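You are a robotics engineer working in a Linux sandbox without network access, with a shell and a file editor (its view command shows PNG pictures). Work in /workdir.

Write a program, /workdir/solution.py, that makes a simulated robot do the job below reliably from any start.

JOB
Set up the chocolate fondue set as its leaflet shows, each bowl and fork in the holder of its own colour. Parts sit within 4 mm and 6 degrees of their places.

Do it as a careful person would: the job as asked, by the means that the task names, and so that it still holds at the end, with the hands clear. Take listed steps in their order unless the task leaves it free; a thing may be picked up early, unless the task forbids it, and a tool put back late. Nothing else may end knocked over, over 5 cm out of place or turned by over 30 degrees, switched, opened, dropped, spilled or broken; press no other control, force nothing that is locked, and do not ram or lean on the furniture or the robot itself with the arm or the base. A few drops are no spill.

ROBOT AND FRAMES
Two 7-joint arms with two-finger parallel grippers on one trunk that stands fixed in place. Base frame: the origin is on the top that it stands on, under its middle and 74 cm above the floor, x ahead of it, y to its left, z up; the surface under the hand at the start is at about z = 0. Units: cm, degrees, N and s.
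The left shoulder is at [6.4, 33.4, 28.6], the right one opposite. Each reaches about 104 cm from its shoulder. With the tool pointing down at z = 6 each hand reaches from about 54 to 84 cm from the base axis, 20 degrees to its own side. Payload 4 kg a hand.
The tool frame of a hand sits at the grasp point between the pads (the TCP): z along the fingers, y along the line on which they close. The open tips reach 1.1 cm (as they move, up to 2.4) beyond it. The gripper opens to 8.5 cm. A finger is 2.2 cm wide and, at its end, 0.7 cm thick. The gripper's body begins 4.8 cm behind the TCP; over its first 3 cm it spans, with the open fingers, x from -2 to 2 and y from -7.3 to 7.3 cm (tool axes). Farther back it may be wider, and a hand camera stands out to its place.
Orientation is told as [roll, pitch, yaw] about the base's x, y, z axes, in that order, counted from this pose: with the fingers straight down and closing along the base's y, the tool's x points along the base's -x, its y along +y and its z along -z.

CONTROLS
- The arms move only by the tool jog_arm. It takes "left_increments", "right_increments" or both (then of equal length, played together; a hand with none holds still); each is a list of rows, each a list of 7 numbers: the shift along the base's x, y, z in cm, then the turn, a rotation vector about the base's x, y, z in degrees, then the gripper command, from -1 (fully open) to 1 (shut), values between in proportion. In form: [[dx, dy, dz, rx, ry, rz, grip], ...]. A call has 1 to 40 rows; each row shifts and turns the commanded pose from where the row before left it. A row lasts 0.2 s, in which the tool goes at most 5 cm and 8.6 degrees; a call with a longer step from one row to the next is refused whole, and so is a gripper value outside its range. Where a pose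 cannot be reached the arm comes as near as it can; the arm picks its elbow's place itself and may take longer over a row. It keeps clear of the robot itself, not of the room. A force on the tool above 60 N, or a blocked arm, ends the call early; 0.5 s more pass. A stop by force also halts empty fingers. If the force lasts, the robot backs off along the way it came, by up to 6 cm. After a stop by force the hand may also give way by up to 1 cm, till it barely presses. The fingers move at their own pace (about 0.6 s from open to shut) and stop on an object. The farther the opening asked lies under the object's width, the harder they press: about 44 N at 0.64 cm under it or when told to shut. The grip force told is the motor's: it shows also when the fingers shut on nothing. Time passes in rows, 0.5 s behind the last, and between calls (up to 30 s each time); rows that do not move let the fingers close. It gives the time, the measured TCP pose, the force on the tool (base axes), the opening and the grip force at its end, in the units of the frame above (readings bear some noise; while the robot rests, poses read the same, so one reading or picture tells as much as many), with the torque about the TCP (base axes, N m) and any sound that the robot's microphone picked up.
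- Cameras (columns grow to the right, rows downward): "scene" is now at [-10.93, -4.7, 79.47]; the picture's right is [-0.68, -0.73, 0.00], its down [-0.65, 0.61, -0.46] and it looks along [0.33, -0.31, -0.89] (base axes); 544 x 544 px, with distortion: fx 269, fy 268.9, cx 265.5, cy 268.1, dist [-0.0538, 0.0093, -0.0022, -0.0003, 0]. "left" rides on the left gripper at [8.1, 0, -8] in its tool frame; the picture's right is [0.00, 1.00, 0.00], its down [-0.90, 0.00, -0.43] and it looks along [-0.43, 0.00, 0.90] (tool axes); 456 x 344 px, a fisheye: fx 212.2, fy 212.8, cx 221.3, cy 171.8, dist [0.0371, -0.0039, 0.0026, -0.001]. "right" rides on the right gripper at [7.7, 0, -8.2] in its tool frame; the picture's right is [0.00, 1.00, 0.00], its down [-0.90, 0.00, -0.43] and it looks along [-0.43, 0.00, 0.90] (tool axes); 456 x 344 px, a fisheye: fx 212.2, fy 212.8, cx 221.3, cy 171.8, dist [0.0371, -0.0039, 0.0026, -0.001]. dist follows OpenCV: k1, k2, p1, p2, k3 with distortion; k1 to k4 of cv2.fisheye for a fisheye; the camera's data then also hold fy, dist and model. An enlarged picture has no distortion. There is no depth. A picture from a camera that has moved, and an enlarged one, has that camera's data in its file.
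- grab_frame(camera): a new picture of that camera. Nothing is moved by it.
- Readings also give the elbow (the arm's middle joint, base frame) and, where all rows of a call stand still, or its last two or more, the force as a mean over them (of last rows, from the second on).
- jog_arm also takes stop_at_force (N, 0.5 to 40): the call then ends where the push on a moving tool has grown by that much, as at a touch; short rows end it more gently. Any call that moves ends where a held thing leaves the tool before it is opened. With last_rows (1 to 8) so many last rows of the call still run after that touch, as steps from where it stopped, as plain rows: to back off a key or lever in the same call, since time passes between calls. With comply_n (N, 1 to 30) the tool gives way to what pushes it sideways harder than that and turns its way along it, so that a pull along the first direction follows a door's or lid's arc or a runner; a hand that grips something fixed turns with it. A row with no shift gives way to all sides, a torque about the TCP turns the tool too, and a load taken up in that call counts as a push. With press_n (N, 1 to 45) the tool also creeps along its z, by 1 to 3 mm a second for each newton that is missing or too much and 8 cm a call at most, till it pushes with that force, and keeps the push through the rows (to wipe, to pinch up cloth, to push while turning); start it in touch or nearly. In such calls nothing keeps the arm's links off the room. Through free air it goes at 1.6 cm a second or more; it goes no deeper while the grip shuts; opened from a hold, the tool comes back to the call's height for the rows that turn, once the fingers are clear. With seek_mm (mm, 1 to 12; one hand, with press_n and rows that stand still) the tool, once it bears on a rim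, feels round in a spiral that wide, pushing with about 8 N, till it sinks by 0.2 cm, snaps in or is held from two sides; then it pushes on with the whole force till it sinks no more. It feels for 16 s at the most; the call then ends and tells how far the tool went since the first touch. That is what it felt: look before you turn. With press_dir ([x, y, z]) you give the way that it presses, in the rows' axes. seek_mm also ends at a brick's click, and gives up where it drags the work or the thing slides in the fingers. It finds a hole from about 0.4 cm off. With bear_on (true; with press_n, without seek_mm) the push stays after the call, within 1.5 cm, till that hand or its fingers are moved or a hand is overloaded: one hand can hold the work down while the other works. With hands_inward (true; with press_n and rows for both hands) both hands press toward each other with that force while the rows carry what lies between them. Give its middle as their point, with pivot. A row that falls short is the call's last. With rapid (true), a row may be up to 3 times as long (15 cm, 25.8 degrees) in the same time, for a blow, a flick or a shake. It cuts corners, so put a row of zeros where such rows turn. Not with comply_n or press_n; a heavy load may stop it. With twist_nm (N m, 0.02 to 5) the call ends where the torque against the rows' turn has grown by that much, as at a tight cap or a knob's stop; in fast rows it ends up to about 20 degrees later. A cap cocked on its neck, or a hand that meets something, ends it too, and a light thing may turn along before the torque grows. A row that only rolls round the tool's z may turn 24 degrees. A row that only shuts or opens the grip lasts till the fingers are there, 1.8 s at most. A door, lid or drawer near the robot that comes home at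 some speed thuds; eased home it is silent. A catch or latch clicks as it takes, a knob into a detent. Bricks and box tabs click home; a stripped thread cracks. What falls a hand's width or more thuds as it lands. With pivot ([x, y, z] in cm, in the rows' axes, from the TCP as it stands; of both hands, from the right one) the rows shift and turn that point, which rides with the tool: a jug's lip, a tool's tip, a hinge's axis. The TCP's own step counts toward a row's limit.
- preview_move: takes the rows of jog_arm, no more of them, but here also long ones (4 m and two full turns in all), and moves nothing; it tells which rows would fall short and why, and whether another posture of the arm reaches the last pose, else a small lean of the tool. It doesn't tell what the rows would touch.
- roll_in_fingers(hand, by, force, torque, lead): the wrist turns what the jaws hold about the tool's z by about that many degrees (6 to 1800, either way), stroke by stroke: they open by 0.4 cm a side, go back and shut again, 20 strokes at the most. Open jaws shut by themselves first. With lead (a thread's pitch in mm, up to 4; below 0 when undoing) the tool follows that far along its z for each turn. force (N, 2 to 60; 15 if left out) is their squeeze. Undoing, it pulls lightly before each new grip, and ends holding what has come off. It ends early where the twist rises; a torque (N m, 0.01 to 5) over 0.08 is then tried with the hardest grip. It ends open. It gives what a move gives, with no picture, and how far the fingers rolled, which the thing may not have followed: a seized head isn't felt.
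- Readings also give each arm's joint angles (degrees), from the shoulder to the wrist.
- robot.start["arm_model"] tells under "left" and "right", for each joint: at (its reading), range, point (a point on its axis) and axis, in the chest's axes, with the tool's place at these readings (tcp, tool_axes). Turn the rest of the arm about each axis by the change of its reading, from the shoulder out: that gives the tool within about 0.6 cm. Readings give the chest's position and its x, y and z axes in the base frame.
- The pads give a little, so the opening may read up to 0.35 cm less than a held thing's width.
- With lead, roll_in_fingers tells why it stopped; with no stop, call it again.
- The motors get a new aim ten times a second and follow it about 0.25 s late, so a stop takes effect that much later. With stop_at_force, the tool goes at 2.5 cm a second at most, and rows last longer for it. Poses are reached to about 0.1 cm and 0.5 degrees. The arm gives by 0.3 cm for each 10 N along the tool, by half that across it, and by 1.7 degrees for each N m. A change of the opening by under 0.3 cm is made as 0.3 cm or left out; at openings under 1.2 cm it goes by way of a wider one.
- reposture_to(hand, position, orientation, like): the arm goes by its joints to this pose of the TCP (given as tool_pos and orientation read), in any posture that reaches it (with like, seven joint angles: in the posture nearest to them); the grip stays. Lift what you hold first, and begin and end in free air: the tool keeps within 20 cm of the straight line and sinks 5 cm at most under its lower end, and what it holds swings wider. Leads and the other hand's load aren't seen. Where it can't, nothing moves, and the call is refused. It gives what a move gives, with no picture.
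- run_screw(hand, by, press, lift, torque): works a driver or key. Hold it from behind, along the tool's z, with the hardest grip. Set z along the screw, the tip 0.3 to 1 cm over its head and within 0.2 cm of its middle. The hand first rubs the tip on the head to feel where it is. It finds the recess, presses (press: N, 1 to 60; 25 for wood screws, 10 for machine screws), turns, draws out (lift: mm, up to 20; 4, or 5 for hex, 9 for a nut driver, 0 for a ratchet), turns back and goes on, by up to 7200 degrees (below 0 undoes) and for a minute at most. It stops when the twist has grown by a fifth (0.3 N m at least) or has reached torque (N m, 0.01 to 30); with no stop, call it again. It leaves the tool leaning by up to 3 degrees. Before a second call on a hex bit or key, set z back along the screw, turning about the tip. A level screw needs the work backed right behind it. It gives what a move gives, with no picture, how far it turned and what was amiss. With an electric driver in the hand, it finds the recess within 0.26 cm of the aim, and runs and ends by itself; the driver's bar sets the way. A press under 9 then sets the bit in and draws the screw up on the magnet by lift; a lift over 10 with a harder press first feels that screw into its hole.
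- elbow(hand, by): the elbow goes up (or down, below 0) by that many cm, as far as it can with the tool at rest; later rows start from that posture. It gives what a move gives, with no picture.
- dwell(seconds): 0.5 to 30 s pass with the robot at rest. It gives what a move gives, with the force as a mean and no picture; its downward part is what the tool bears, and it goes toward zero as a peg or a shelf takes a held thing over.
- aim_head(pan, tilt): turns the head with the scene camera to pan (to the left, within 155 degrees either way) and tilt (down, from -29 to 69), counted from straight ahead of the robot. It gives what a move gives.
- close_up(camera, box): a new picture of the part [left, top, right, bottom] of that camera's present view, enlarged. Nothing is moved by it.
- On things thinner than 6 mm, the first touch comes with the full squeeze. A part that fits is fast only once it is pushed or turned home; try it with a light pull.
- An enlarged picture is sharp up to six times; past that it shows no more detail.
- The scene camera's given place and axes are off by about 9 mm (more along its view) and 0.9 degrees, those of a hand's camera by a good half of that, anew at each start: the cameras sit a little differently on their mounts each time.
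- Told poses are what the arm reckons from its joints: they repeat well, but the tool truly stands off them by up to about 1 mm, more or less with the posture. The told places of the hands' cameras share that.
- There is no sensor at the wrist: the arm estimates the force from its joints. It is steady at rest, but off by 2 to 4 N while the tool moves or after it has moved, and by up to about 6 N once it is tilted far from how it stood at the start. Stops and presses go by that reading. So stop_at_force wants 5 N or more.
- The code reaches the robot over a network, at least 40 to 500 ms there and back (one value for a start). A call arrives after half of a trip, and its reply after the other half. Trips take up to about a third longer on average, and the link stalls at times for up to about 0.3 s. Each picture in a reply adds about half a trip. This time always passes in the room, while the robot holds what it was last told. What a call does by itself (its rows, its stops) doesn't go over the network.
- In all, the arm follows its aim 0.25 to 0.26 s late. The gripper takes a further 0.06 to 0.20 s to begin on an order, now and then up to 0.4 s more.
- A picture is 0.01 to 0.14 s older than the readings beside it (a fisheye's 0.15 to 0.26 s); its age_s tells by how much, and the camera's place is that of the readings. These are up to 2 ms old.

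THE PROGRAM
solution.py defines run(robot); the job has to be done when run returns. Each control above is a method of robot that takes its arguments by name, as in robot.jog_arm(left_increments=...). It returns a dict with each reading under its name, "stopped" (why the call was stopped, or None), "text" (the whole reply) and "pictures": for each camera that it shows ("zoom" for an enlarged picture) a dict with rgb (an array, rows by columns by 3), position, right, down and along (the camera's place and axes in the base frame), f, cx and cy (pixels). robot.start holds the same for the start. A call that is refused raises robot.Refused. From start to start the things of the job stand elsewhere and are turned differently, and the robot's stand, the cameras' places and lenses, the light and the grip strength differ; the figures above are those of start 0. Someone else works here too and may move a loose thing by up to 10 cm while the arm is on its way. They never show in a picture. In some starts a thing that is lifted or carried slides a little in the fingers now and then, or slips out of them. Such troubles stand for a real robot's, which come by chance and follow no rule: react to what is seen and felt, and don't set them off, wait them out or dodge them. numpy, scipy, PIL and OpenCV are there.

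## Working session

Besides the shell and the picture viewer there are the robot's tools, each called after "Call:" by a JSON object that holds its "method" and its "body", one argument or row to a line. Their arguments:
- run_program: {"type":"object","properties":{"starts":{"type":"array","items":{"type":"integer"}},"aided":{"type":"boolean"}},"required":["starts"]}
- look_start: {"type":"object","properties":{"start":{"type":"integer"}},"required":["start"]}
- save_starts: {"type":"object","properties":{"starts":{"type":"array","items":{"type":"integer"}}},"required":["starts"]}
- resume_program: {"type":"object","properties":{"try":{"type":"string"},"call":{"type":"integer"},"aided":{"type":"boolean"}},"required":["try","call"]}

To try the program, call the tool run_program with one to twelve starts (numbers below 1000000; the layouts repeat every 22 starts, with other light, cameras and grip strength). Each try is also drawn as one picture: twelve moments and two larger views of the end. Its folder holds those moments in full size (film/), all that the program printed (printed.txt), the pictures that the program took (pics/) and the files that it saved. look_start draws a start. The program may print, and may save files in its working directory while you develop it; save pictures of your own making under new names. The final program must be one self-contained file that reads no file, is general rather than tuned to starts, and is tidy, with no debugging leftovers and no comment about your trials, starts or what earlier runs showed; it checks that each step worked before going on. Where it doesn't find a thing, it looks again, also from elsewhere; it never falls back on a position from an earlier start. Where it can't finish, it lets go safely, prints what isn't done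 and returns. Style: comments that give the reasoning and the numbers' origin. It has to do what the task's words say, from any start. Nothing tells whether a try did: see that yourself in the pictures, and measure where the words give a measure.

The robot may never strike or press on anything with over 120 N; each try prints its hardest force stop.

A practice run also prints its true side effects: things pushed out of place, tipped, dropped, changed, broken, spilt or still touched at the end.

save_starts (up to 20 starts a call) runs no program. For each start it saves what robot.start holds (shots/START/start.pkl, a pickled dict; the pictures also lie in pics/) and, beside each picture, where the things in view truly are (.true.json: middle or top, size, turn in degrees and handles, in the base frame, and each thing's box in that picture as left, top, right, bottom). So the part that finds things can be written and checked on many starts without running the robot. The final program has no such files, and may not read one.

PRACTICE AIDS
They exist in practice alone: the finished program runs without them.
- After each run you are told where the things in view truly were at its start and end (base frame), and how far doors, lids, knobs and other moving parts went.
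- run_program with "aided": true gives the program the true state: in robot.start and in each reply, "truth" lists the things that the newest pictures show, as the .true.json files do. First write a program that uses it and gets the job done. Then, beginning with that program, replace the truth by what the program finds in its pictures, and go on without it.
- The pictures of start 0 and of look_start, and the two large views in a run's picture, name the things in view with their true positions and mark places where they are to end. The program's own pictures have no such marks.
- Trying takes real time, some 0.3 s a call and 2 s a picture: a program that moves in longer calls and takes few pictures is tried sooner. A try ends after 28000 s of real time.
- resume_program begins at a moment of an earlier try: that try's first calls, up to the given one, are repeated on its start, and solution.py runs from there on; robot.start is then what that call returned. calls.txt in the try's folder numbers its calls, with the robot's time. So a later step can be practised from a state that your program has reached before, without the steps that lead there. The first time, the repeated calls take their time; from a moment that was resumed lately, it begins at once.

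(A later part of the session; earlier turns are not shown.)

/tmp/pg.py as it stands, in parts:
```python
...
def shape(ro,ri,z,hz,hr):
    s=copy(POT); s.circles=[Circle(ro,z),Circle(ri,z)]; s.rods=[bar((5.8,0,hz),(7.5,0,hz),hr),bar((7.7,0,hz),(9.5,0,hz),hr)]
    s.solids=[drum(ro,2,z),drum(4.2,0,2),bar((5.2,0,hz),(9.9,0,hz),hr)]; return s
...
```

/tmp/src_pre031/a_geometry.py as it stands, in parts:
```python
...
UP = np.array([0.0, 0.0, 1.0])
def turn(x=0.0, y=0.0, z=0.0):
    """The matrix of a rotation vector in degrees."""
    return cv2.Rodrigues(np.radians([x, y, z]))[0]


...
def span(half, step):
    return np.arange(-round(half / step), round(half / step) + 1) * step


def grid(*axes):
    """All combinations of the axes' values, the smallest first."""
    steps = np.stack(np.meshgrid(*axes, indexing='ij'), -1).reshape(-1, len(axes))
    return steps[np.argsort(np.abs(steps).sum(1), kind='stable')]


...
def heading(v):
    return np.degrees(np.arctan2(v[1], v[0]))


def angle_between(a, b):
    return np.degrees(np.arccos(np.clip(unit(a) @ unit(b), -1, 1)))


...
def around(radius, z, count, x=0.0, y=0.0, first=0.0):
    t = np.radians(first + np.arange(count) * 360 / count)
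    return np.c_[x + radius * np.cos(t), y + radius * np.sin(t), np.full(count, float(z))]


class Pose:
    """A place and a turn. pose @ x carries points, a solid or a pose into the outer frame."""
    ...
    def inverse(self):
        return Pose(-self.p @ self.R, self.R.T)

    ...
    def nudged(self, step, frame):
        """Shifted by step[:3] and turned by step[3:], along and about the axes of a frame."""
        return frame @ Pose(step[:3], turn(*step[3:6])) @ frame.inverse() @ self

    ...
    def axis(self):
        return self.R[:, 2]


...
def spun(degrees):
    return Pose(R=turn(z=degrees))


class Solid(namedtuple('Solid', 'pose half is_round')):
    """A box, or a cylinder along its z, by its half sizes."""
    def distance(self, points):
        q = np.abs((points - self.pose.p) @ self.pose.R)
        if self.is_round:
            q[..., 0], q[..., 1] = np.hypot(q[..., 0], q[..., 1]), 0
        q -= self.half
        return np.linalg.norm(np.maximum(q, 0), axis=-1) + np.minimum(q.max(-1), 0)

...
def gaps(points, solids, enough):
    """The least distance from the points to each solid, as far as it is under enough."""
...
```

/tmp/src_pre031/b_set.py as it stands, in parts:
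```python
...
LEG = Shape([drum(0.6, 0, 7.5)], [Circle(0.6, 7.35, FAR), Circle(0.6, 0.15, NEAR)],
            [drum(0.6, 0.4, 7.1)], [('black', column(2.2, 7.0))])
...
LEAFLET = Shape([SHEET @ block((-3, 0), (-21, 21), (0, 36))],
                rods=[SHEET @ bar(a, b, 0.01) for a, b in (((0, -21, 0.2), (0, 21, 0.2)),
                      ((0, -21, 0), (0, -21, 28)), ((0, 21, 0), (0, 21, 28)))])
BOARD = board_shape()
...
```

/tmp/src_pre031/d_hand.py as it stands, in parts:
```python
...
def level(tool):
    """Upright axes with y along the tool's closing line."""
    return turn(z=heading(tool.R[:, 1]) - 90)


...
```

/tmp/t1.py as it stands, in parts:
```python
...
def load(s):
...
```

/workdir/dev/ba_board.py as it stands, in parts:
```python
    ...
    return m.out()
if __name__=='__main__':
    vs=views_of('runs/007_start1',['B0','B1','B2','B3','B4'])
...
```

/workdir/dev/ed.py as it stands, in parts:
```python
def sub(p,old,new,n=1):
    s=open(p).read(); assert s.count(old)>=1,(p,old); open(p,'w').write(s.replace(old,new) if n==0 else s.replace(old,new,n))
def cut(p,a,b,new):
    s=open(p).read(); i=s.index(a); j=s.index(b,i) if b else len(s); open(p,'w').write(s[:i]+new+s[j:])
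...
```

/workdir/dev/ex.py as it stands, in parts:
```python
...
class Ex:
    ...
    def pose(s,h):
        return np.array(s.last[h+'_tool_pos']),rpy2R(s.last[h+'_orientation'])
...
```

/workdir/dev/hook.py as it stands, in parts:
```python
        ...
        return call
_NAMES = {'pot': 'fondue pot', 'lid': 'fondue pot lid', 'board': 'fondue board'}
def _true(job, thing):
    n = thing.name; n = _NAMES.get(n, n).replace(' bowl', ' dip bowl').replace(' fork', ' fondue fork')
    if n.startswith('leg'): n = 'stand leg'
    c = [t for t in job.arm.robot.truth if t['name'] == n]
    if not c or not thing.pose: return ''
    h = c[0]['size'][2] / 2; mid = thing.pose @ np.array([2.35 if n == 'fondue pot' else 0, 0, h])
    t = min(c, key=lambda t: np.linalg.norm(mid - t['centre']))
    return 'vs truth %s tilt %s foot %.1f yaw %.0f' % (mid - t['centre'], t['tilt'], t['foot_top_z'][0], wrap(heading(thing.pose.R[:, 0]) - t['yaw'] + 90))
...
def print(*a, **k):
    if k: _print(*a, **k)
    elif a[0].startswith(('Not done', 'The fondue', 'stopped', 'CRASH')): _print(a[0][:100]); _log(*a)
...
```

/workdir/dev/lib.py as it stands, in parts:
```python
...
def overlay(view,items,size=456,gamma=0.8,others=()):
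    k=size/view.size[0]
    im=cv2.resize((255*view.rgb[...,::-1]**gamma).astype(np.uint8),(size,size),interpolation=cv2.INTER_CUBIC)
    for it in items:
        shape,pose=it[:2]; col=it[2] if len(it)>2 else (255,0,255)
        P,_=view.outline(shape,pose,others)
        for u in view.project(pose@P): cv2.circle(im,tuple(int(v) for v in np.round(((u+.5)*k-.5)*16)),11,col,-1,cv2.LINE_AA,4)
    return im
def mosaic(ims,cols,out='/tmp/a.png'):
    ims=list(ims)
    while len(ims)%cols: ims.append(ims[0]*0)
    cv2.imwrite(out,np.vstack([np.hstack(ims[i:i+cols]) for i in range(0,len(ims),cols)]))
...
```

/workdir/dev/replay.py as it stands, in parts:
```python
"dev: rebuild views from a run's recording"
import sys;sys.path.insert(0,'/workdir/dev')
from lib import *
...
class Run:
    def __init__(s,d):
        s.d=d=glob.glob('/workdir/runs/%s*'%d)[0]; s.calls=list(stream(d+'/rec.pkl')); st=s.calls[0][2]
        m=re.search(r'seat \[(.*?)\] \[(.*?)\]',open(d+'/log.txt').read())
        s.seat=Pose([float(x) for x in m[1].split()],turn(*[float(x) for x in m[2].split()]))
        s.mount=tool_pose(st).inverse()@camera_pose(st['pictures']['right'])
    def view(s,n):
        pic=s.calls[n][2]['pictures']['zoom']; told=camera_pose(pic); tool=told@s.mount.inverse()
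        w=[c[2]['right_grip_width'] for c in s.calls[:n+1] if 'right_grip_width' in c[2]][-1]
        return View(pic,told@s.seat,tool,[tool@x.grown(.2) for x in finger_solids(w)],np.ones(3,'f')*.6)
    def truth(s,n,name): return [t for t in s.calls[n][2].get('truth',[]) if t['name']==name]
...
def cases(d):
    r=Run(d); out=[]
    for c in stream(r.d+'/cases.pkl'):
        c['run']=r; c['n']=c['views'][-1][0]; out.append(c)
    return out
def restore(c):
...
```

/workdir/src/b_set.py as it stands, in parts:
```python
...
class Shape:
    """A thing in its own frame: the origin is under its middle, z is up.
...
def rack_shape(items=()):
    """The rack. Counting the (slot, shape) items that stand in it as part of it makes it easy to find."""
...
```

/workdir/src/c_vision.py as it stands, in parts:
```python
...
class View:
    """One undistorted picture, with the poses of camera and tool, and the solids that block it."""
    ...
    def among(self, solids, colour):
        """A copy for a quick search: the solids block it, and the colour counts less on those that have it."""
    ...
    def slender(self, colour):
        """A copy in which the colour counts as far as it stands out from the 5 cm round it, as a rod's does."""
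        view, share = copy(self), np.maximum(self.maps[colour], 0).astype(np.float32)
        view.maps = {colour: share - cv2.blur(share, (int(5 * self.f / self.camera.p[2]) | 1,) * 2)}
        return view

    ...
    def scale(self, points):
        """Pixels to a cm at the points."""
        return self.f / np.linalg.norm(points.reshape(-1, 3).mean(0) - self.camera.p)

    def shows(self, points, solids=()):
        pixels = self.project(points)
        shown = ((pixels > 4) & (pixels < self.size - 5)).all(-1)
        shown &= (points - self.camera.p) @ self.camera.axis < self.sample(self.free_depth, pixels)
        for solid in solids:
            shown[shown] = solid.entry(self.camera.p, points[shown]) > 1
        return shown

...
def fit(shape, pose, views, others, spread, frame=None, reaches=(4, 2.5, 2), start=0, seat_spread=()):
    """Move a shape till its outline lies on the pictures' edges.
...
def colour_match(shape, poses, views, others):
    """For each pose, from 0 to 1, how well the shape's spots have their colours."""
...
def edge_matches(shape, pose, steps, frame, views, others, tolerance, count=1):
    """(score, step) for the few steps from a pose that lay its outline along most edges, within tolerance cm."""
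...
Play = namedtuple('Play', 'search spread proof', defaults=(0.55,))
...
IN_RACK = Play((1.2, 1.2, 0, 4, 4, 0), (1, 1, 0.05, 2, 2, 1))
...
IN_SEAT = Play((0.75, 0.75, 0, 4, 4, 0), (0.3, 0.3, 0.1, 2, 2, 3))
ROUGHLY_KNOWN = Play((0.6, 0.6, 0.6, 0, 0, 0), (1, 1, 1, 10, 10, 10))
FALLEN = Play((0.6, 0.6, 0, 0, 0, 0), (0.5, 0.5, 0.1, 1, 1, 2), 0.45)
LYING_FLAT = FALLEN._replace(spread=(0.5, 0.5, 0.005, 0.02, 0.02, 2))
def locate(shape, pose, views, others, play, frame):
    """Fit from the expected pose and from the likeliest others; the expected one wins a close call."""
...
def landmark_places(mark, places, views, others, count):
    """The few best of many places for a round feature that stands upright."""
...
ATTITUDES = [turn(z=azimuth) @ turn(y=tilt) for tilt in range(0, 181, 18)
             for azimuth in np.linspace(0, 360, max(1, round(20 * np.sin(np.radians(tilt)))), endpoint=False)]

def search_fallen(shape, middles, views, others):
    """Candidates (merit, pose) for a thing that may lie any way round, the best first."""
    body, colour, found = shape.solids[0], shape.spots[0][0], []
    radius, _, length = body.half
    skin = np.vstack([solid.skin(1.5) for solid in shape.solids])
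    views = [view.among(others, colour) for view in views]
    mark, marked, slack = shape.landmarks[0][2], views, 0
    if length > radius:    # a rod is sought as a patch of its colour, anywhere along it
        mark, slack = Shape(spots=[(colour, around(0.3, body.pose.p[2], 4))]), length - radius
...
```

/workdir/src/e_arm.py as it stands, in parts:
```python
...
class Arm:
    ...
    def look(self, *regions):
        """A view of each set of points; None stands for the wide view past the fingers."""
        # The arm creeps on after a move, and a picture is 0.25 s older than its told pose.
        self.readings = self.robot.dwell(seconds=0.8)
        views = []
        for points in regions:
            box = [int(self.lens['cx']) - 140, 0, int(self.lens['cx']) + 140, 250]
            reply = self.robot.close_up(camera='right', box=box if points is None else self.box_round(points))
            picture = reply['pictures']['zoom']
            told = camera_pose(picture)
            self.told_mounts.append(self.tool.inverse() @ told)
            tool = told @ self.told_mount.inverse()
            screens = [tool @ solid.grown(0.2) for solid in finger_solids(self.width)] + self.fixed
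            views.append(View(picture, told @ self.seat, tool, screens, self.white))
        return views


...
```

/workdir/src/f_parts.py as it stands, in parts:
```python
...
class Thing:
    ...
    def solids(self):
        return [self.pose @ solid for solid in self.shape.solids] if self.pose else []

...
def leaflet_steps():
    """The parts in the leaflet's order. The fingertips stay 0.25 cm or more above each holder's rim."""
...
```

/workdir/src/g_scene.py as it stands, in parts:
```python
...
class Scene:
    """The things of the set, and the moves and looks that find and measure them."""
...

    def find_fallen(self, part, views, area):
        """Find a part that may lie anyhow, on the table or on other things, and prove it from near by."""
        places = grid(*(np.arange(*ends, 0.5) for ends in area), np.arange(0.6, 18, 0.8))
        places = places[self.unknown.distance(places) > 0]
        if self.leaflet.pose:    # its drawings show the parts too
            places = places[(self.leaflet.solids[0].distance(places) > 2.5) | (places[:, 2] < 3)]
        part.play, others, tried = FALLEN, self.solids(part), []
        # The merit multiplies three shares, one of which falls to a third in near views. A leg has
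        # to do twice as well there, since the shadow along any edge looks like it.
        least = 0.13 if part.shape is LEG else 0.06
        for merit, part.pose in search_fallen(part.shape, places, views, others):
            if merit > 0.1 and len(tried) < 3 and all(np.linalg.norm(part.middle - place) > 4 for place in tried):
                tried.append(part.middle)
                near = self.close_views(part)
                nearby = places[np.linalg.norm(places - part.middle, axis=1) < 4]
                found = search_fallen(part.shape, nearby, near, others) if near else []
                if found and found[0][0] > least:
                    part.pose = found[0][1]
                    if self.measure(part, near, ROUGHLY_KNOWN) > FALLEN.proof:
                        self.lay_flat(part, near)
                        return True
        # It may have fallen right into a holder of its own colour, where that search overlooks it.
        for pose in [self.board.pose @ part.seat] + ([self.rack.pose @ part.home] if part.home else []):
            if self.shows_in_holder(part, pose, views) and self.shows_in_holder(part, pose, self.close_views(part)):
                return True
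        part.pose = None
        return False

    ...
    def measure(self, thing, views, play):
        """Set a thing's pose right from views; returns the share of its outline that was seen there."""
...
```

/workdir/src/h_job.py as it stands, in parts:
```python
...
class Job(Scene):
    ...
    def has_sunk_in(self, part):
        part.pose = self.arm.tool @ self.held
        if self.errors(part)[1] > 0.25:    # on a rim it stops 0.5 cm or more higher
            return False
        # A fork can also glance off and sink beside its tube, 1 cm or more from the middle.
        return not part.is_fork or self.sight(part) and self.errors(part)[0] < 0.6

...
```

```bash
cd /workdir; cat > /tmp/mk_ds2.py <<'E'
import sys;sys.path.insert(0,'/workdir/dev')
from replay import *
import os
def tname(n):
    n=n.replace(' fork',' fondue fork')
    return 'stand leg' if n.startswith('leg') else n
out=[]
for d in sorted(glob.glob('/workdir/runs/*')):
    b=os.path.basename(d)
    if b[:3] not in ('019','023','024','025','026','028','030') or not os.path.exists(d+'/cases.pkl'): continue
    if b[:3] in('023','028') and b[-1] not in '3459': continue
    for c in cases(b):
        if c['kind']=='measure' and (c['name'][:3]=='leg' or 'fork' in c['name']):
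            r=c['run']; T=[t for v in c['views'] for t in r.truth(v[0],tname(c['name']))]
            mid=P_(c['poses'][c['name']])@(3.75*UP if c['name'][:3]=='leg' else 7.75*UP)
            T=min(T[::-1],key=lambda t:np.linalg.norm(mid-t['centre'])) if T else None
            if not T: continue
            out.append(dict(run=b,n=c['n'],name=c['name'],play=c['args'][0],views=[dict(pic=r.calls[n][2]['pictures']['zoom'],scr=scr,cam=cam,tool=tool,white=c['white']) for n,scr,cam,tool in c['views']],poses=c['poses'],T=T,width=0))
pickle.dump(out,open('/tmp/rods2.pkl','wb')); print(len(out))
E
python3 /tmp/mk_ds2.py
cat > /tmp/ev2.py <<'E'
import sys,glob,types,pickle,numpy as np
src=sys.argv[1]
exec(compile(''.join(open(f).read() for f in sorted(glob.glob(src+'/[a-z]_*.py'))),'sol','exec'))
P_=lambda t: None if t is None else Pose(*t)
D=pickle.load(open('/tmp/rods2.pkl','rb')); out=[]
for c in D:
    s=Scene.__new__(Scene); s.parts=leaflet_steps(); s.board,s.leaflet,s.rack=Thing('board',BOARD),Thing('leaflet',LEAFLET),Thing('rack',rack_shape())
    s.things=[s.board,s.leaflet,s.rack,*s.parts]
    for t in s.things: t.pose=P_(c['poses'].get(t.name))
    t=[t for t in s.things if t.name==c['name']][0]; h=3.75 if t.shape is LEG else 7.75
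    V=[View(v['pic'],P_(v['cam']),P_(v['tool']),[Solid(P_(a),h_,k) for a,h_,k in v['scr']],v['white']) for v in c['views']]
    e0=np.linalg.norm(t.pose@(h*UP)-c['T']['centre']); play=Play(*c['play'])
    sh=s.measure(t,V,play); e=(t.pose@(h*UP)-c['T']['centre'])@level(V[-1].tool)
    kind={IN_RACK.spread:'rack',IN_SEAT.spread:'seat',ROUGHLY_KNOWN.spread:'rough',FALLEN.spread:'fallen',LYING_FLAT.spread:'flat'}.get(tuple(play.spread),'?')
    out.append((c['run'],c['n'],c['name'],kind,len(V),e0,sh,e))
pickle.dump(out,open(sys.argv[2],'wb'))
E
cat > /tmp/cmp2.py <<'E'
import pickle,sys,numpy as np
np.set_printoptions(precision=2,suppress=True)
A,B=[pickle.load(open(f,'rb')) for f in sys.argv[1:3]]
for key in sorted({(a[2][:3]=='leg',a[3]) for a in A}):
    I=[i for i,a in enumerate(A) if (a[2][:3]=='leg',a[3])==key and a[5]<1.5]; N=[i for i,a in enumerate(A) if (a[2][:3]=='leg',a[3])==key and a[5]>=1.5]
    for X in A,B:
        e=np.array([X[i][7] for i in I]); sh=np.array([X[i][6] for i in I])
        print('leg ' if key[0] else 'fork',key[1],len(I),'rms',np.sqrt((e**2).mean(0)),'max',abs(e).max(0),'share %.2f min %.2f'%(sh.mean(),sh.min()),'absent',np.sort([X[i][6] for i in N])[::-1][:4])
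for a,b in zip(A,B):
    if a[5]<1.5 and (np.linalg.norm(b[7])>np.linalg.norm(a[7])+0.12 or b[6]<a[6]-.1): print(a[:5],'%.2f'%a[6],a[7],'->','%.2f'%b[6],b[7])
E
export OMP_NUM_THREADS=1; time (python3 /tmp/ev2.py /tmp/src_pre031 /tmp/old2.pkl & python3 /tmp/ev2.py src /tmp/new2.pkl; wait); python3 /tmp/cmp2.py /tmp/old2.pkl /tmp/new2.pkl
```

```text
1313
fork fallen 70 rms [0.09 0.07 0.25] max [0.25 0.15 1.17] share 0.70 min 0.42 absent []
fork fallen 70 rms [0.08 0.08 0.24] max [0.17 0.28 1.15] share 0.76 min 0.50 absent []
fork flat 78 rms [0.17 0.09 0.  ] max [0.49 0.27 0.01] share 0.57 min 0.36 absent []
fork flat 78 rms [0.17 0.08 0.  ] max [0.5  0.26 0.01] share 0.64 min 0.43 absent []
fork rack 288 rms [0.07 0.05 0.04] max [0.17 0.16 0.09] share 0.88 min 0.67 absent []
fork rack 288 rms [0.08 0.05 0.04] max [0.18 0.16 0.09] share 0.89 min 0.66 absent []
fork rough 72 rms [0.11 0.14 0.3 ] max [0.74 0.74 1.15] share 0.61 min 0.41 absent [0.66 0.37]
fork rough 72 rms [0.1  0.13 0.2 ] max [0.71 0.7  0.84] share 0.64 min 0.44 absent [0.68 0.35]
fork seat 143 rms [0.08 0.08 0.08] max [0.18 0.43 0.26] share 0.82 min 0.23 absent [0.41 0.29 0.27 0.26]
fork seat 143 rms [0.07 0.07 0.08] max [0.18 0.43 0.22] share 0.84 min 0.25 absent [0.48 0.31 0.3  0.3 ]
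leg  fallen 75 rms [0.19 0.05 0.19] max [0.52 0.12 0.76] share 0.92 min 0.56 absent [0.31]
leg  fallen 75 rms [0.18 0.05 0.17] max [0.55 0.12 0.72] share 0.94 min 0.57 absent [0.32]
leg  flat 54 rms [0.13 0.06 0.  ] max [0.24 0.15 0.01] share 0.79 min 0.46 absent [0.58 0.55 0.53 0.52]
leg  flat 54 rms [0.12 0.06 0.  ] max [0.5  0.15 0.01] share 0.94 min 0.62 absent [0.69 0.66 0.63 0.62]
leg  rack 294 rms [0.15 0.05 0.06] max [0.53 0.13 0.12] share 0.95 min 0.74 absent []
leg  rack 294 rms [0.1  0.05 0.07] max [0.32 0.13 0.16] share 0.97 min 0.73 absent []
leg  rough 41 rms [0.12 0.09 0.21] max [0.3  0.27 0.7 ] share 0.82 min 0.76 absent [0.7  0.61 0.58 0.57]
leg  rough 41 rms [0.05 0.06 0.15] max [0.15 0.12 0.49] share 0.95 min 0.82 absent [0.69 0.68 0.6  0.57]
leg  seat 94 rms [0.14 0.05 0.12] max [0.82 0.15 0.28] share 0.98 min 0.86 absent [0.61 0.33 0.32 0.32]
leg  seat 94 rms [0.11 0.05 0.09] max [0.76 0.15 0.24] share 0.98 min 0.87 absent [0.68 0.35 0.35 0.33]
('023_start14', 76, 'leg 1', 'rack', 1) 0.94 [-0.11 -0.07 -0.05] -> 0.98 [-0.24 -0.07 -0.06]
('023_start15', 74, 'leg 1', 'rack', 1) 0.91 [ 0.07 -0.01 -0.02] -> 0.92 [-0.25  0.   -0.07]
('030_start27', 117, 'leg 1', 'fallen', 2) 0.89 [ 0.28 -0.01 -0.23] -> 0.90 [ 0.4  -0.01 -0.34]
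('030_start27', 232, 'leg 3', 'flat', 1) 0.75 [-0.23  0.11 -0.  ] -> 0.98 [-0.5   0.12 -0.  ]
('030_start27', 1020, 'yellow fork', 'rough', 2) 0.52 [0.05 0.06 0.07] -> 0.59 [0.06 0.12 0.3 ]
('030_start27', 1028, 'yellow fork', 'fallen', 1) 0.88 [-0.22  0.09 -0.01] -> 0.78 [-0.17  0.06 -0.04]
('030_start27', 1109, 'yellow fork', 'rough', 2) 0.59 [ 0.    0.   -0.04] -> 0.67 [-0.01  0.03  0.18]
('030_start33', 752, 'red fork', 'rough', 2) 0.70 [-0.03  0.06 -0.11] -> 0.71 [ 0.    0.05 -0.26]
('030_start38', 80, 'leg 1', 'rack', 1) 0.94 [-0.01  0.02 -0.06] -> 0.98 [-0.19  0.02 -0.06]
real	6m39.459s
user	12m44.334s
sys	0m9.893s
```

```bash
cd /workdir; cat > /tmp/ff.py <<'E'
"replay find_fallen incl. its close views (taken from the recording), list results"
import sys;sys.path.insert(0,'/workdir/dev')
from replay import *
NAMES={'pot':'fondue pot','lid':'fondue pot lid'}
def tname(n):
    n=NAMES.get(n,n).replace(' bowl',' dip bowl').replace(' fork',' fondue fork')
    return 'stand leg' if n.startswith('leg') else n
def near_views(c,cs):
    r=c['run']; nxt=min([x['n'] for x in cs if x['kind']=='find_fallen' and x['n']>c['n']]+[len(r.calls)-1])
    ns=[n for n in range(c['n']+1,min(nxt,c['n']+12)) if r.calls[n][0]=='close_up'][:2]
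    V=[r.view(n) for n in ns]
    for v in V: v.white=c['white']
    return V
if __name__=='__main__':
    ims=[]
    for a in sys.argv[1:]:
        d,n=a.split(':'); cs=cases(d); c=[c for c in cs if c['kind']=='find_fallen' and c['n']<=int(n)][-1]
        j,t,V=restore(c); h=3.75 if t.shape is LEG else 7.75
        T=list({tuple(x['centre']):x for v in c['views'] for x in c['run'].truth(v[0],tname(c['name']))}.values())
        print(a,c['n'],c['name'],len(V),[(x['centre'],x['tilt']) for x in T if x['tilt']>10])
        places=grid(*(np.arange(*e,0.5) for e in c['args'][0]),np.arange(0.6,18,0.8))
        F=search_fallen(t.shape,places,V,j.solids(t))
        print('  far ',' '.join('%.2f %s/%.0f'%(m,p@(h*UP),angle_between(p.axis,UP)) for m,p in F[:4]))
        near=near_views(c,cs)
        if F:
            t.pose=F[0][1]; N=search_fallen(t.shape,places[np.linalg.norm(places-t.middle,axis=1)<4],near,j.solids(t))
            print('  near',' '.join('%.2f %s/%.0f'%(m,p@(h*UP),angle_between(p.axis,UP)) for m,p in N[:4]))
            p,sh=locate(t.shape,F[0][1],near,j.solids(t),ROUGHLY_KNOWN,Pose(t.middle)); print('  direct %.2f'%sh,p@(h*UP),'%.0f'%angle_between(p.axis,UP))
        ims+=[overlay(v,[(t.shape,F[0][1],(0,255,0))]+([(t.shape,N[0][1])] if N else []) if F else [],size=340) for v in [V[0],V[-1]]+near]
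    mosaic(ims,4)
E
python3 /tmp/ff.py 030_start27:331 030_start38:234; grep -n "REFIND.*False" runs/030*/log.txt | sed -e 's/  */ /g' -e 's/runs.030_start//' -e 's/.log.txt:[0-9]*://' | cut -c1-150
```

```text
030_start27:331 325 leg 3 3 [([25.8, -36.6, 3.2], 73)]
  far  0.51 [ 25.36 -36.55   1.2 ]/71 0.36 [ 25.41 -36.46   1.41]/106 0.33 [ 25.54 -36.43   1.87]/84 0.32 [ 25.55 -36.25   1.76]/104
  near 0.12 [ 25.82 -37.34   3.85]/55 0.11 [ 25.8  -36.53   3.  ]/102 0.11 [ 25.8  -36.95   3.42]/65 0.11 [ 25.8  -36.95   3.42]/65
  direct 0.63 [ 25.47 -36.44   1.83] 81
030_start38:234 228 leg 1 3 [([29.1, -38.2, 3.3], 71)]
  far  0.58 [ 28.82 -38.19   1.54]/78 0.43 [ 28.84 -38.18   1.58]/100 0.40 [ 29.02 -38.06   2.65]/98 0.39 [ 28.99 -38.03   2.58]/96
  near 0.19 [ 29.14 -38.15   3.24]/108 0.19 [ 29.14 -38.15   3.24]/108 0.19 [ 29.14 -38.15   3.24]/108 0.19 [ 29.14 -38.15   3.24]/108
  direct 0.69 [ 28.82 -38.12   2.19] 89
24 REFIND red bowl False #707 None [([36.1, -61.1, 3.2], 0)] cpu 2.7
24 REFIND red bowl False #723 None [([36.1, -61.1, 3.2], 0)] cpu 8.4
24 REFIND red bowl False #738 None [([36.1, -61.1, 3.2], 0)] cpu 11.3
24 REFIND green fork False #1535 None [([33.3, -43.9, 3.0], 96)] cpu 9.7
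24 REFIND green fork False #1558 None [([33.3, -43.9, 3.0], 96)] cpu 14.2
24 REFIND green fork False #1580 None [([33.3, -43.9, 3.0], 96)] cpu 16.4
24 REFIND green fork False #1600 None [([33.3, -43.9, 3.0], 96)] cpu 6.4
24 REFIND green fork False #1622 None [([33.3, -43.9, 3.0], 96)] cpu 13.4
27 REFIND leg 3 False #331 None [([27.6, -27.0, 5.4], 0), ([19.8, -31.5, 5.4], 0), ([25.8, -36.6, 3.2], 73)] cpu 23.4
27 REFIND leg 3 False #352 None [([27.6, -27.0, 5.4], 0), ([19.8, -31.5, 5.4], 0), ([25.8, -36.6, 3.2], 73)] cpu 37.3
27 REFIND leg 3 False #374 None [([27.6, -27.0, 5.4], 0), ([19.8, -31.5, 5.4], 0), ([25.8, -36.6, 3.2], 73)] cpu 36.1
27 REFIND leg 3 False #421 None [([27.6, -27.0, 5.4], 0), ([19.8, -31.5, 5.4], 0), ([25.8, -36.6, 3.2], 73)] cpu 11.8
27 REFIND leg 3 False #443 None [([27.6, -27.0, 5.4], 0), ([19.8, -31.5, 5.4], 0), ([25.8, -36.6, 3.2], 73)] cpu 45.4
27 REFIND leg 3 False #472 None [([27.6, -27.0, 5.4], 0), ([19.8, -31.5, 5.4], 0), ([25.8, -36.6, 3.2], 73)] cpu 55.4
27 REFIND green bowl False #677 None [([32.5, -22.0, 3.2], 0)] cpu 4.5
27 REFIND blue fork False #723 None [] cpu 3.3
27 REFIND blue fork False #739 None [] cpu 7.5
27 REFIND blue fork False #754 None [] cpu 10.9
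27 REFIND blue fork False #804 None [] cpu 3.8
27 REFIND blue fork False #819 None [] cpu 7.4
27 REFIND blue fork False #834 None [] cpu 10.9
27 REFIND red fork False #963 None [([30.3, 8.4, 0.6], 90)] cpu 4.5
33 REFIND green fork False #1011 None [([17.2, -23.1, 1.4], 90)] cpu 6.9
33 REFIND green fork False #1027 None [([17.2, -23.1, 1.4], 90)] cpu 7.9
33 REFIND green fork False #1048 None [([17.2, -23.1, 1.4], 90)] cpu 14.5
33 REFIND green fork False #1066 None [([17.2, -23.1, 1.4], 90)] cpu 5.7
33 REFIND green fork False #1087 None [([17.2, -23.1, 1.4], 90)] cpu 12.9
38 REFIND leg 1 False #234 None [([29.1, -38.2, 3.3], 71), ([19.4, -14.5, 4.6], 0), ([20.2, -9.6, 4.6], 0)] cpu 20.7
38 REFIND leg 1 False #256 None [([29.1, -38.2, 3.3], 71), ([19.4, -14.5, 4.6], 0), ([20.2, -9.6, 4.6], 0)] cpu 30.1
38 REFIND leg 1 False #278 None [([29.1, -38.2, 3.3], 71), ([19.4, -14.5, 4.6], 0), ([20.2, -9.6, 4.6], 0)] cpu 29.3
38 REFIND leg 1 False #305 None [([29.1, -38.2, 3.3], 71), ([19.4, -14.5, 4.6], 0), ([20.2, -9.6, 4.6], 0)] cpu 26.0
38 REFIND leg 1 False #364 None [([29.1, -38.2, 3.3], 71), ([19.4, -14.5, 4.6], 0), ([20.2, -9.6, 4.6], 0)] cpu 12.5
38 REFIND leg 1 False #380 None [([29.1, -38.2, 3.3], 71), ([19.4, -14.5, 4.6], 0), ([20.2, -9.6, 4.6], 0)] cpu 10.3
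38 REFIND leg 1 False #395 None [([29.1, -38.2, 3.3], 71), ([19.4, -14.5, 4.6], 0), ([20.2, -9.6, 4.6], 0)] cpu 21.6
38 REFIND green fork False #1317 None [([23.5, -26.8, 2.2], 90)] cpu 6.9
```

View /tmp/a.png

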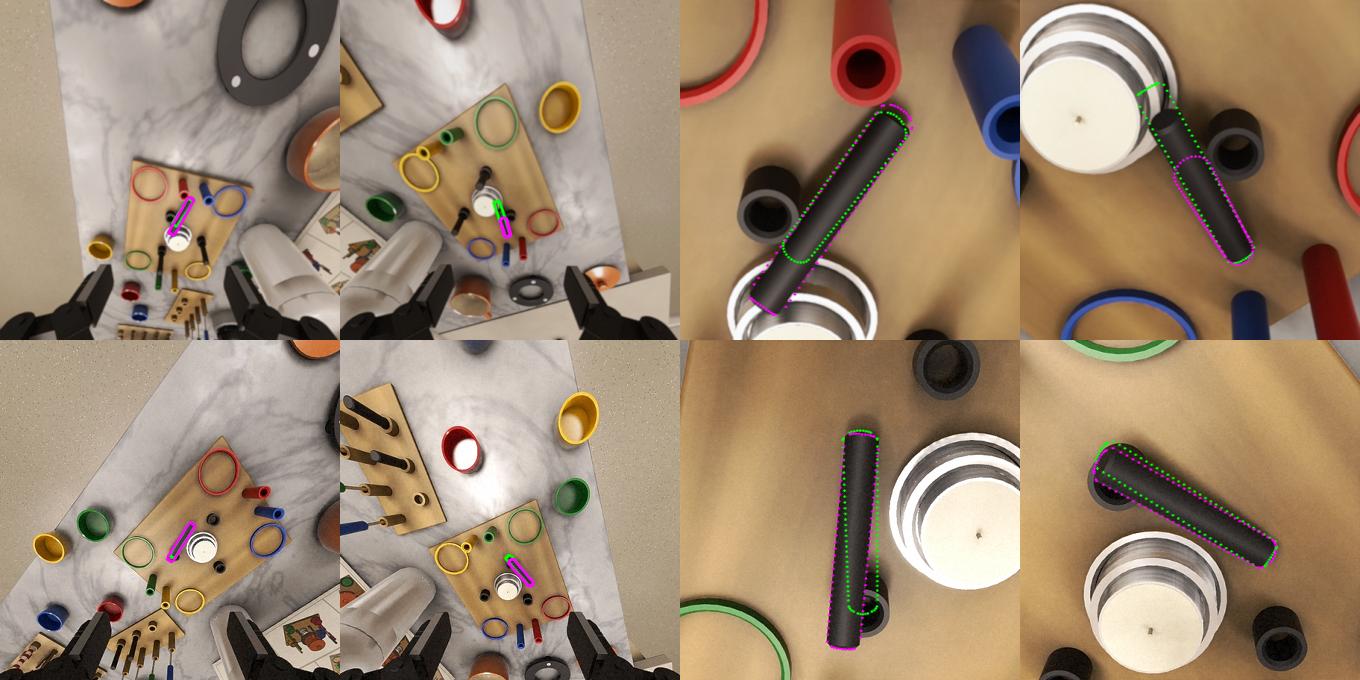

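```bash
cd /workdir; cat > /tmp/dbg1.py <<'E'
import sys;sys.path.insert(0,'/tmp')
from ff import *
d,n=sys.argv[1].split(':'); cs=cases(d); c=[c for c in cs if c['kind']=='find_fallen' and c['n']<=int(n)][-1]
j,t,V=restore(c); near=near_views(c,cs) if len(sys.argv)<3 else V; others=j.solids(t); shape=t.shape; h=3.75 if shape is LEG else 7.75
T=[x for v in c['views'] for x in c['run'].truth(v[0],tname(c['name'])) if x['tilt']>10][-1]; print(T)
best=[]
for az in range(0,360,10):
    p=Pose(T['centre'],turn(z=az)@turn(y=T['tilt']))@Pose(-h*UP); best.append((fit(shape,p,near,others,ROUGHLY_KNOWN.spread,Pose(T['centre']),(8,5,3,2)),az))
(p,sh),az=max(best,key=lambda b:b[0][1]); print('true',sh,p@(h*UP),angle_between(p.axis,UP),heading(p.axis))
colour=shape.spots[0][0]; W=[v.among(others,colour) for v in near]
steps=grid(*[span(0.6, 0.3)] * 3, [0], [0], [0])
print('edges',fit(shape,p,W,[],ROUGHLY_KNOWN.spread,Pose(T['centre']))[1],'run',edge_matches(shape,p,steps[:1],p,W,[],0.25)[0][0],'col',colour_match(shape,[p],W,[]),'gap',gaps(p@t.skin,others,1).min())
places=grid(*(np.arange(*e,0.5) for e in c['args'][0]),np.arange(0.6,18,0.8))
if len(sys.argv)<3: places=places[np.linalg.norm(places-T['centre'],axis=1)<4]
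body=shape.solids[0]; mark=Shape(spots=[(colour, around(0.3, body.pose.p[2], 4))])
for pl in landmark_places(mark,places-body.pose.p,[v.slender(colour) for v in W],[],10):
    l=p.inverse()@(pl+body.pose.p); print(pl+body.pose.p,'off axis %.1f along %.1f'%(np.hypot(*l[:2]),l[2]))
ims=[overlay(v,[(shape,p)],size=340) for v in near[:4]]
for v,w in zip(near[:4],W):
    m=np.clip(w.slender(colour).maps[colour],-1,1); im=cv2.resize(np.dstack([127+127*m]*3).astype(np.uint8),(340,340)); ims.append(im)
mosaic(ims,4 if len(near)!=3 else 3)
E
python3 /tmp/dbg1.py 030_start27:331
```

```text
{'name': 'stand leg', 'centre': [25.8, -36.6, 3.2], 'size': [1.2, 1.2, 7.5], 'yaw': 164.0, 'tilt': 73, 'foot_top_z': [1.5, 4.9]}
true 0.5609756097560976 [ 25.81 -36.64   3.11] 74.11405747012401 72.72649378002872
edges 0.5987654320987654 run 0.22791040401126678 col [0.76] gap -0.02586997813867542
[ 25.05 -39.58   3.  ] off axis 0.7 along 0.8
[ 26.55 -37.58   6.2 ] off axis 3.3 along 4.0
[ 26.05 -37.08   4.6 ] off axis 1.6 along 3.8
[ 25.55 -38.58   4.6 ] off axis 2.0 along 2.3
[ 25.05 -38.08   2.2 ] off axis 0.5 along 2.0
[ 26.05 -35.58   2.2 ] off axis 1.2 along 4.5
[ 26.05 -37.08   3.  ] off axis 0.4 along 3.4
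[ 26.05 -35.58   3.8 ] off axis 0.4 along 5.0
[ 26.55 -34.08   3.  ] off axis 0.8 along 6.3
[ 27.05 -36.08   5.4 ] off axis 2.2 along 5.3
```

View /tmp/a.png

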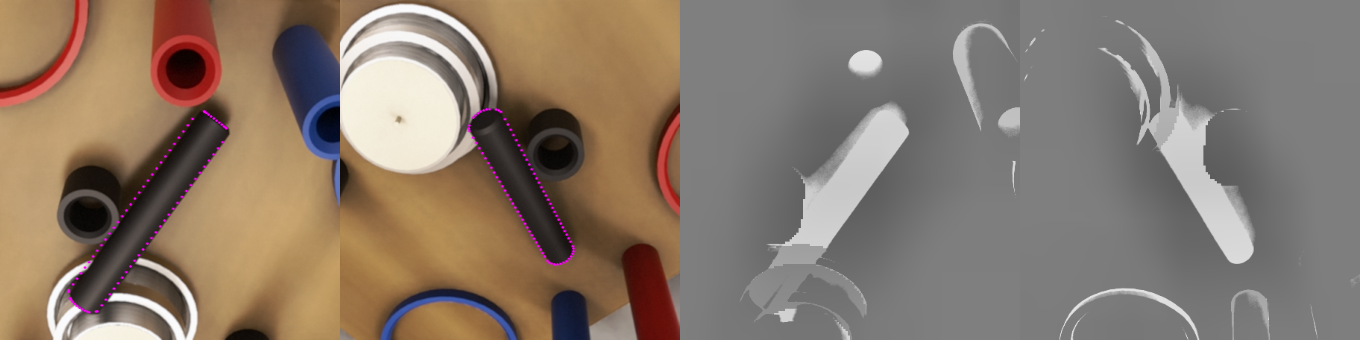

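```bash
cd /workdir; python3 /tmp/ff.py 030_start24:1535 030_start33:1011 030_start38:1317 030_start27:963
```

```text
030_start24:1535 1529 green fork 3 [([33.3, -43.9, 3.0], 96)]
  far  0.19 [ 33.39 -43.82   3.21]/98 0.19 [ 33.39 -43.83   3.21]/98 0.19 [ 33.39 -43.83   3.2 ]/98 0.19 [ 33.39 -43.83   3.2 ]/98
  near 0.04 [ 32.58 -43.92   0.96]/82 0.04 [ 34.8  -48.43   8.21]/163 0.04 [ 33.61 -43.83   3.95]/103 0.03 [ 33.53 -44.05   3.62]/104
  direct 0.43 [ 32.8  -44.     1.26] 86
030_start33:1011 1004 green fork 3 [([17.2, -23.1, 1.4], 90)]
  far  0.10 [ 17.39 -23.08   1.3 ]/93 0.10 [ 17.39 -23.08   1.31]/92 0.06 [ 16.69 -22.56   1.36]/90 0.03 [ 20.75 -23.37   7.17]/163
  near 0.06 [ 17.26 -23.1    1.21]/90 0.06 [ 17.27 -23.11   1.21]/90 0.02 [ 20.51 -21.6    5.67]/127 0.02 [ 24.35 -24.77   6.14]/144
  direct 0.40 [ 17.22 -23.09   1.25] 92
030_start38:1317 1311 green fork 3 [([23.5, -26.8, 2.2], 90)]
  far  0.16 [ 23.57 -26.74   2.19]/91 0.13 [ 23.59 -26.73   2.3 ]/92 0.07 [ 30.08 -33.19   1.6 ]/83 0.06 [ 30.01 -33.25   1.59]/82
  near 0.06 [ 29.68 -33.77   1.2 ]/81 0.05 [ 27.99 -32.16   7.26]/164 0.03 [ 27.67 -31.86   9.31]/176 0.03 [ 27.53 -28.76   8.84]/164
  direct 0.70 [ 23.51 -26.75   2.02] 90
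030_start27:963 963 red fork 3 [([30.3, 8.4, 0.6], 90)]
  far  
```

View /tmp/a.png

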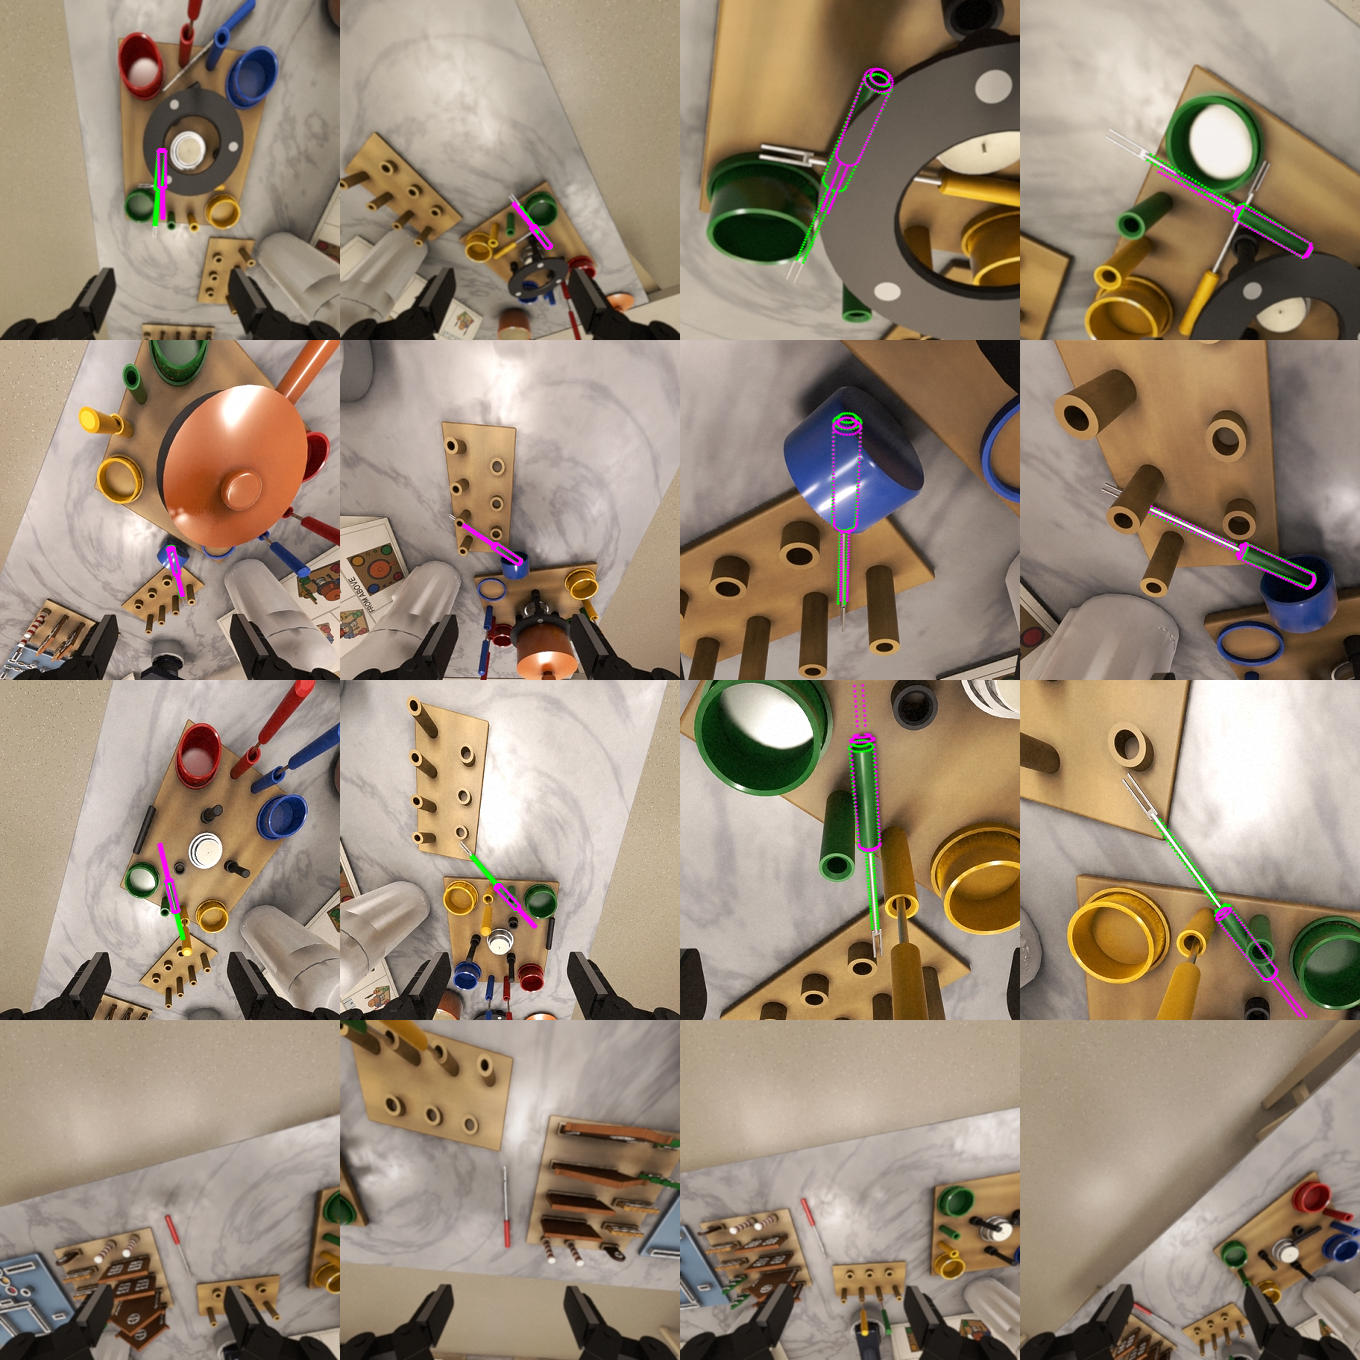

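```bash
cd /workdir; python3 - <<'E'
import sys;sys.path.insert(0,'dev')
from ed import *
cut(C,"def search_fallen(",None,'''def fit_fallen(shape, pose, views, others):
    """(merit, pose) from a rough pose, in views that see only past the other things (see View.among)."""
    middle = pose @ shape.solids[0].pose.p
    # The attitudes lie 18 degrees apart, so a rod's ends may at first be 0.8 cm off.
    reaches = [max(3, cm * min(25, views[0].scale(middle))) for cm in (0.8, 0.5, 0.3)] + [2.5, 2]
    pose, edges = fit(shape, pose, views, [], ROUGHLY_KNOWN.spread, Pose(middle), reaches)
    skin = pose @ np.vstack([solid.skin(1.5) for solid in shape.solids])
    # It has to rest on something, and of the solids only the round ones can be hollow.
    sunk = min([skin[:, 2].min()] + [solid.distance(skin).min() for solid in others if not solid.is_round])
    if sunk < -0.6 or min(sunk, *gaps(skin, others, 1)) > 0.8:
        return 0, pose
    # The run of the edges tells a fork's shaft from a vein in the table top.
    (run, _), = edge_matches(shape, pose, np.zeros((1, 6)), pose, views, [], 0.25)
    # A short fall seldom turns a thing over, which decides where both ends look alike.
    odds = 1 + 0.15 * pose.axis[2]
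    return odds * edges * run * colour_match(shape, [pose], views, [])[0], pose


def search_fallen(shape, middles, views, others, guesses=()):
    """Candidates (merit, pose) for a thing that may lie any way round, the best first."""
    body, colour = shape.solids[0], shape.spots[0][0]
    radius, _, length = body.half
    skin = np.vstack([solid.skin(1.5) for solid in shape.solids])
    views = [view.among(others, colour) for view in views]
    found = [fit_fallen(shape, guess, views, others) for guess in guesses]
    mark, marked, slack = shape.landmarks[0][2], views, 0
    if length > radius:    # a rod is sought as a patch of its colour, anywhere along it
        mark, slack = Shape(spots=[(colour, around(0.3, body.pose.p[2], 4))]), length - radius
        marked = [view.slender(colour) for view in views]
    steps = grid(*[span(0.6, 0.3)] * 3, [0], [0], [0])
    count = 10 if colour == 'black' else 5    # shadows are black too
    for place in landmark_places(mark, middles - body.pose.p, marked, [], count):
        middle = place + body.pose.p
        nearest = sorted(views, key=lambda view: -view.scale(middle) * view.shows(middle[None])[0])[:4]
        poses = [Pose(middle, R) @ Pose(along * UP) @ body.pose.inverse()
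                 for R, along in product(ATTITUDES, span(slack, 0.8))]
        poses = [pose for pose in poses if (pose @ skin)[:, 2].min() > -2]
        colours, rough = colour_match(shape, poses, nearest, []), []
        for pose in compress(poses, colours >= (0.85 if slack else 0.6) * colours.max()):
            (score, step), = edge_matches(shape, pose, steps, pose, nearest, [], 0.3)
            rough.append((score, pose.nudged(step, pose)))
        poses = [pose for _, pose in sorted(rough, key=lambda candidate: -candidate[0])[:3]]
        for pose in poses + [poses[0] @ body.pose @ Pose(R=turn(x=180)) @ body.pose.inverse()]:
            turned = [pose @ spun(yaw) for yaw in range(0, shape.symmetry or 1, 3)]
            found.append(fit_fallen(shape, turned[colour_match(shape, turned, nearest, []).argmax()], nearest, others))
    return sorted(found, key=lambda candidate: -candidate[0])


''')
sub(G,"found = search_fallen(part.shape, nearby, near, others) if near else []","found = search_fallen(part.shape, nearby, near, others, [part.pose]) if near else []")
sub(J,"""        # A fork can also glance off and sink beside its tube, 1 cm or more from the middle.
        return not part.is_fork or""","""        # A rod can also glance off and sink beside its holder, 1 cm or more from the middle.
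        return not part.is_rod or""")
E
sed -n 120,185p src/a_geometry.py; head -3 src/d_hand.py; tail -c 200 /tmp/src_pre031/c_vision.py
```

```text
class Solid(namedtuple('Solid', 'pose half is_round')):
    """A box, or a cylinder along its z, by its half sizes."""

    def distance(self, points):
        q = np.abs((points - self.pose.p) @ self.pose.R)
        if self.is_round:
            q[..., 0], q[..., 1] = np.hypot(q[..., 0], q[..., 1]), 0
        q -= self.half
        return np.linalg.norm(np.maximum(q, 0), axis=-1) + np.minimum(q.max(-1), 0)

    def entry(self, eye, points):
        """At what share of the way to each point the line of sight enters the solid; inf if never."""
        start, ray = (eye - self.pose.p) @ self.pose.R, (points - eye) @ self.pose.R + 1e-9
        near, far = (-self.half - start) / ray, (self.half - start) / ray
        enter, leave = np.minimum(near, far).max(-1), np.maximum(near, far).min(-1)
        if self.is_round:
            a, b = (ray[..., :2] ** 2).sum(-1), ray[..., :2] @ start[:2]
            root = np.sqrt(np.maximum(b * b - a * (start[:2] @ start[:2] - self.half[0] ** 2), 0))
            enter, leave = np.maximum(enter, (-b - root) / a), np.minimum(leave, (root - b) / a)
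        return np.where((enter < leave) & (leave > 0), enter, np.inf)

    def grown(self, by):
        return self._replace(half=self.half + by)

    def skin(self, spacing):
        """Points on the surface, about that far apart."""
        x, y, z = (np.linspace(-h, h, int(np.ceil(2 * h / spacing)) + 1) for h in self.half)
        if self.is_round:
            count = max(6, int(2 * np.pi * self.half[0] / spacing))
            rings = [around(self.half[0], height, count) for height in z]
            caps = [around(self.half[0] / 2, height, count // 2) for height in z[[0, -1]]]
            return self.pose @ np.vstack(rings + caps)
        points = grid(x, y, z)
        return self.pose @ points[(np.abs(points) > self.half - 1e-6).any(1)]


def drum(radius, low, high, x=0.0, y=0.0):
    return Solid(Pose((x, y, (low + high) / 2)), np.array([radius, radius, (high - low) / 2]), True)


def block(xs, ys, zs):
    ends = np.array([xs, ys, zs], float)
    return Solid(Pose(ends.mean(1)), np.abs(ends[:, 1] - ends[:, 0]) / 2, False)


def bar(a, b, half_x, half_y=None):
    """A rod from a to b; with two half sizes it is a flat link."""
    a, b = np.array(a, float), np.array(b, float)
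    half = np.array([half_x, half_y or half_x, np.linalg.norm(b - a) / 2])
    return Solid(Pose((a + b) / 2, swing(UP, b - a)), half, half_y is None)


def gaps(points, solids, enough):
    """The least distance from the points to each solid, as far as it is under enough."""
    result = np.full(len(solids), float(enough))
    points = points[np.argsort(points[:, 2])]
    x, y, z = np.ascontiguousarray(points.T)
    for i, solid in enumerate(solids):
        middle, extent = solid.pose.p, np.abs(solid.pose.R) @ solid.half + enough
        low = slice(np.searchsorted(z, middle[2] + extent[2]))
        near = (np.abs(x[low] - middle[0]) < extent[0]) & (np.abs(y[low] - middle[1]) < extent[1])
        if near.any():
            result[i] = min(enough, solid.distance(points[low][near]).min())
    return result


# ------------------------------------------------------------------------------- the arm and its hand

FULL_OPENING = 8.5
    odds = 1 + 0.15 * pose.axis[2]
                found.append((odds * edges * run * colour_match(shape, [pose], nearest, [])[0], pose))
    return sorted(found, key=lambda candidate: -candidate[0])
```

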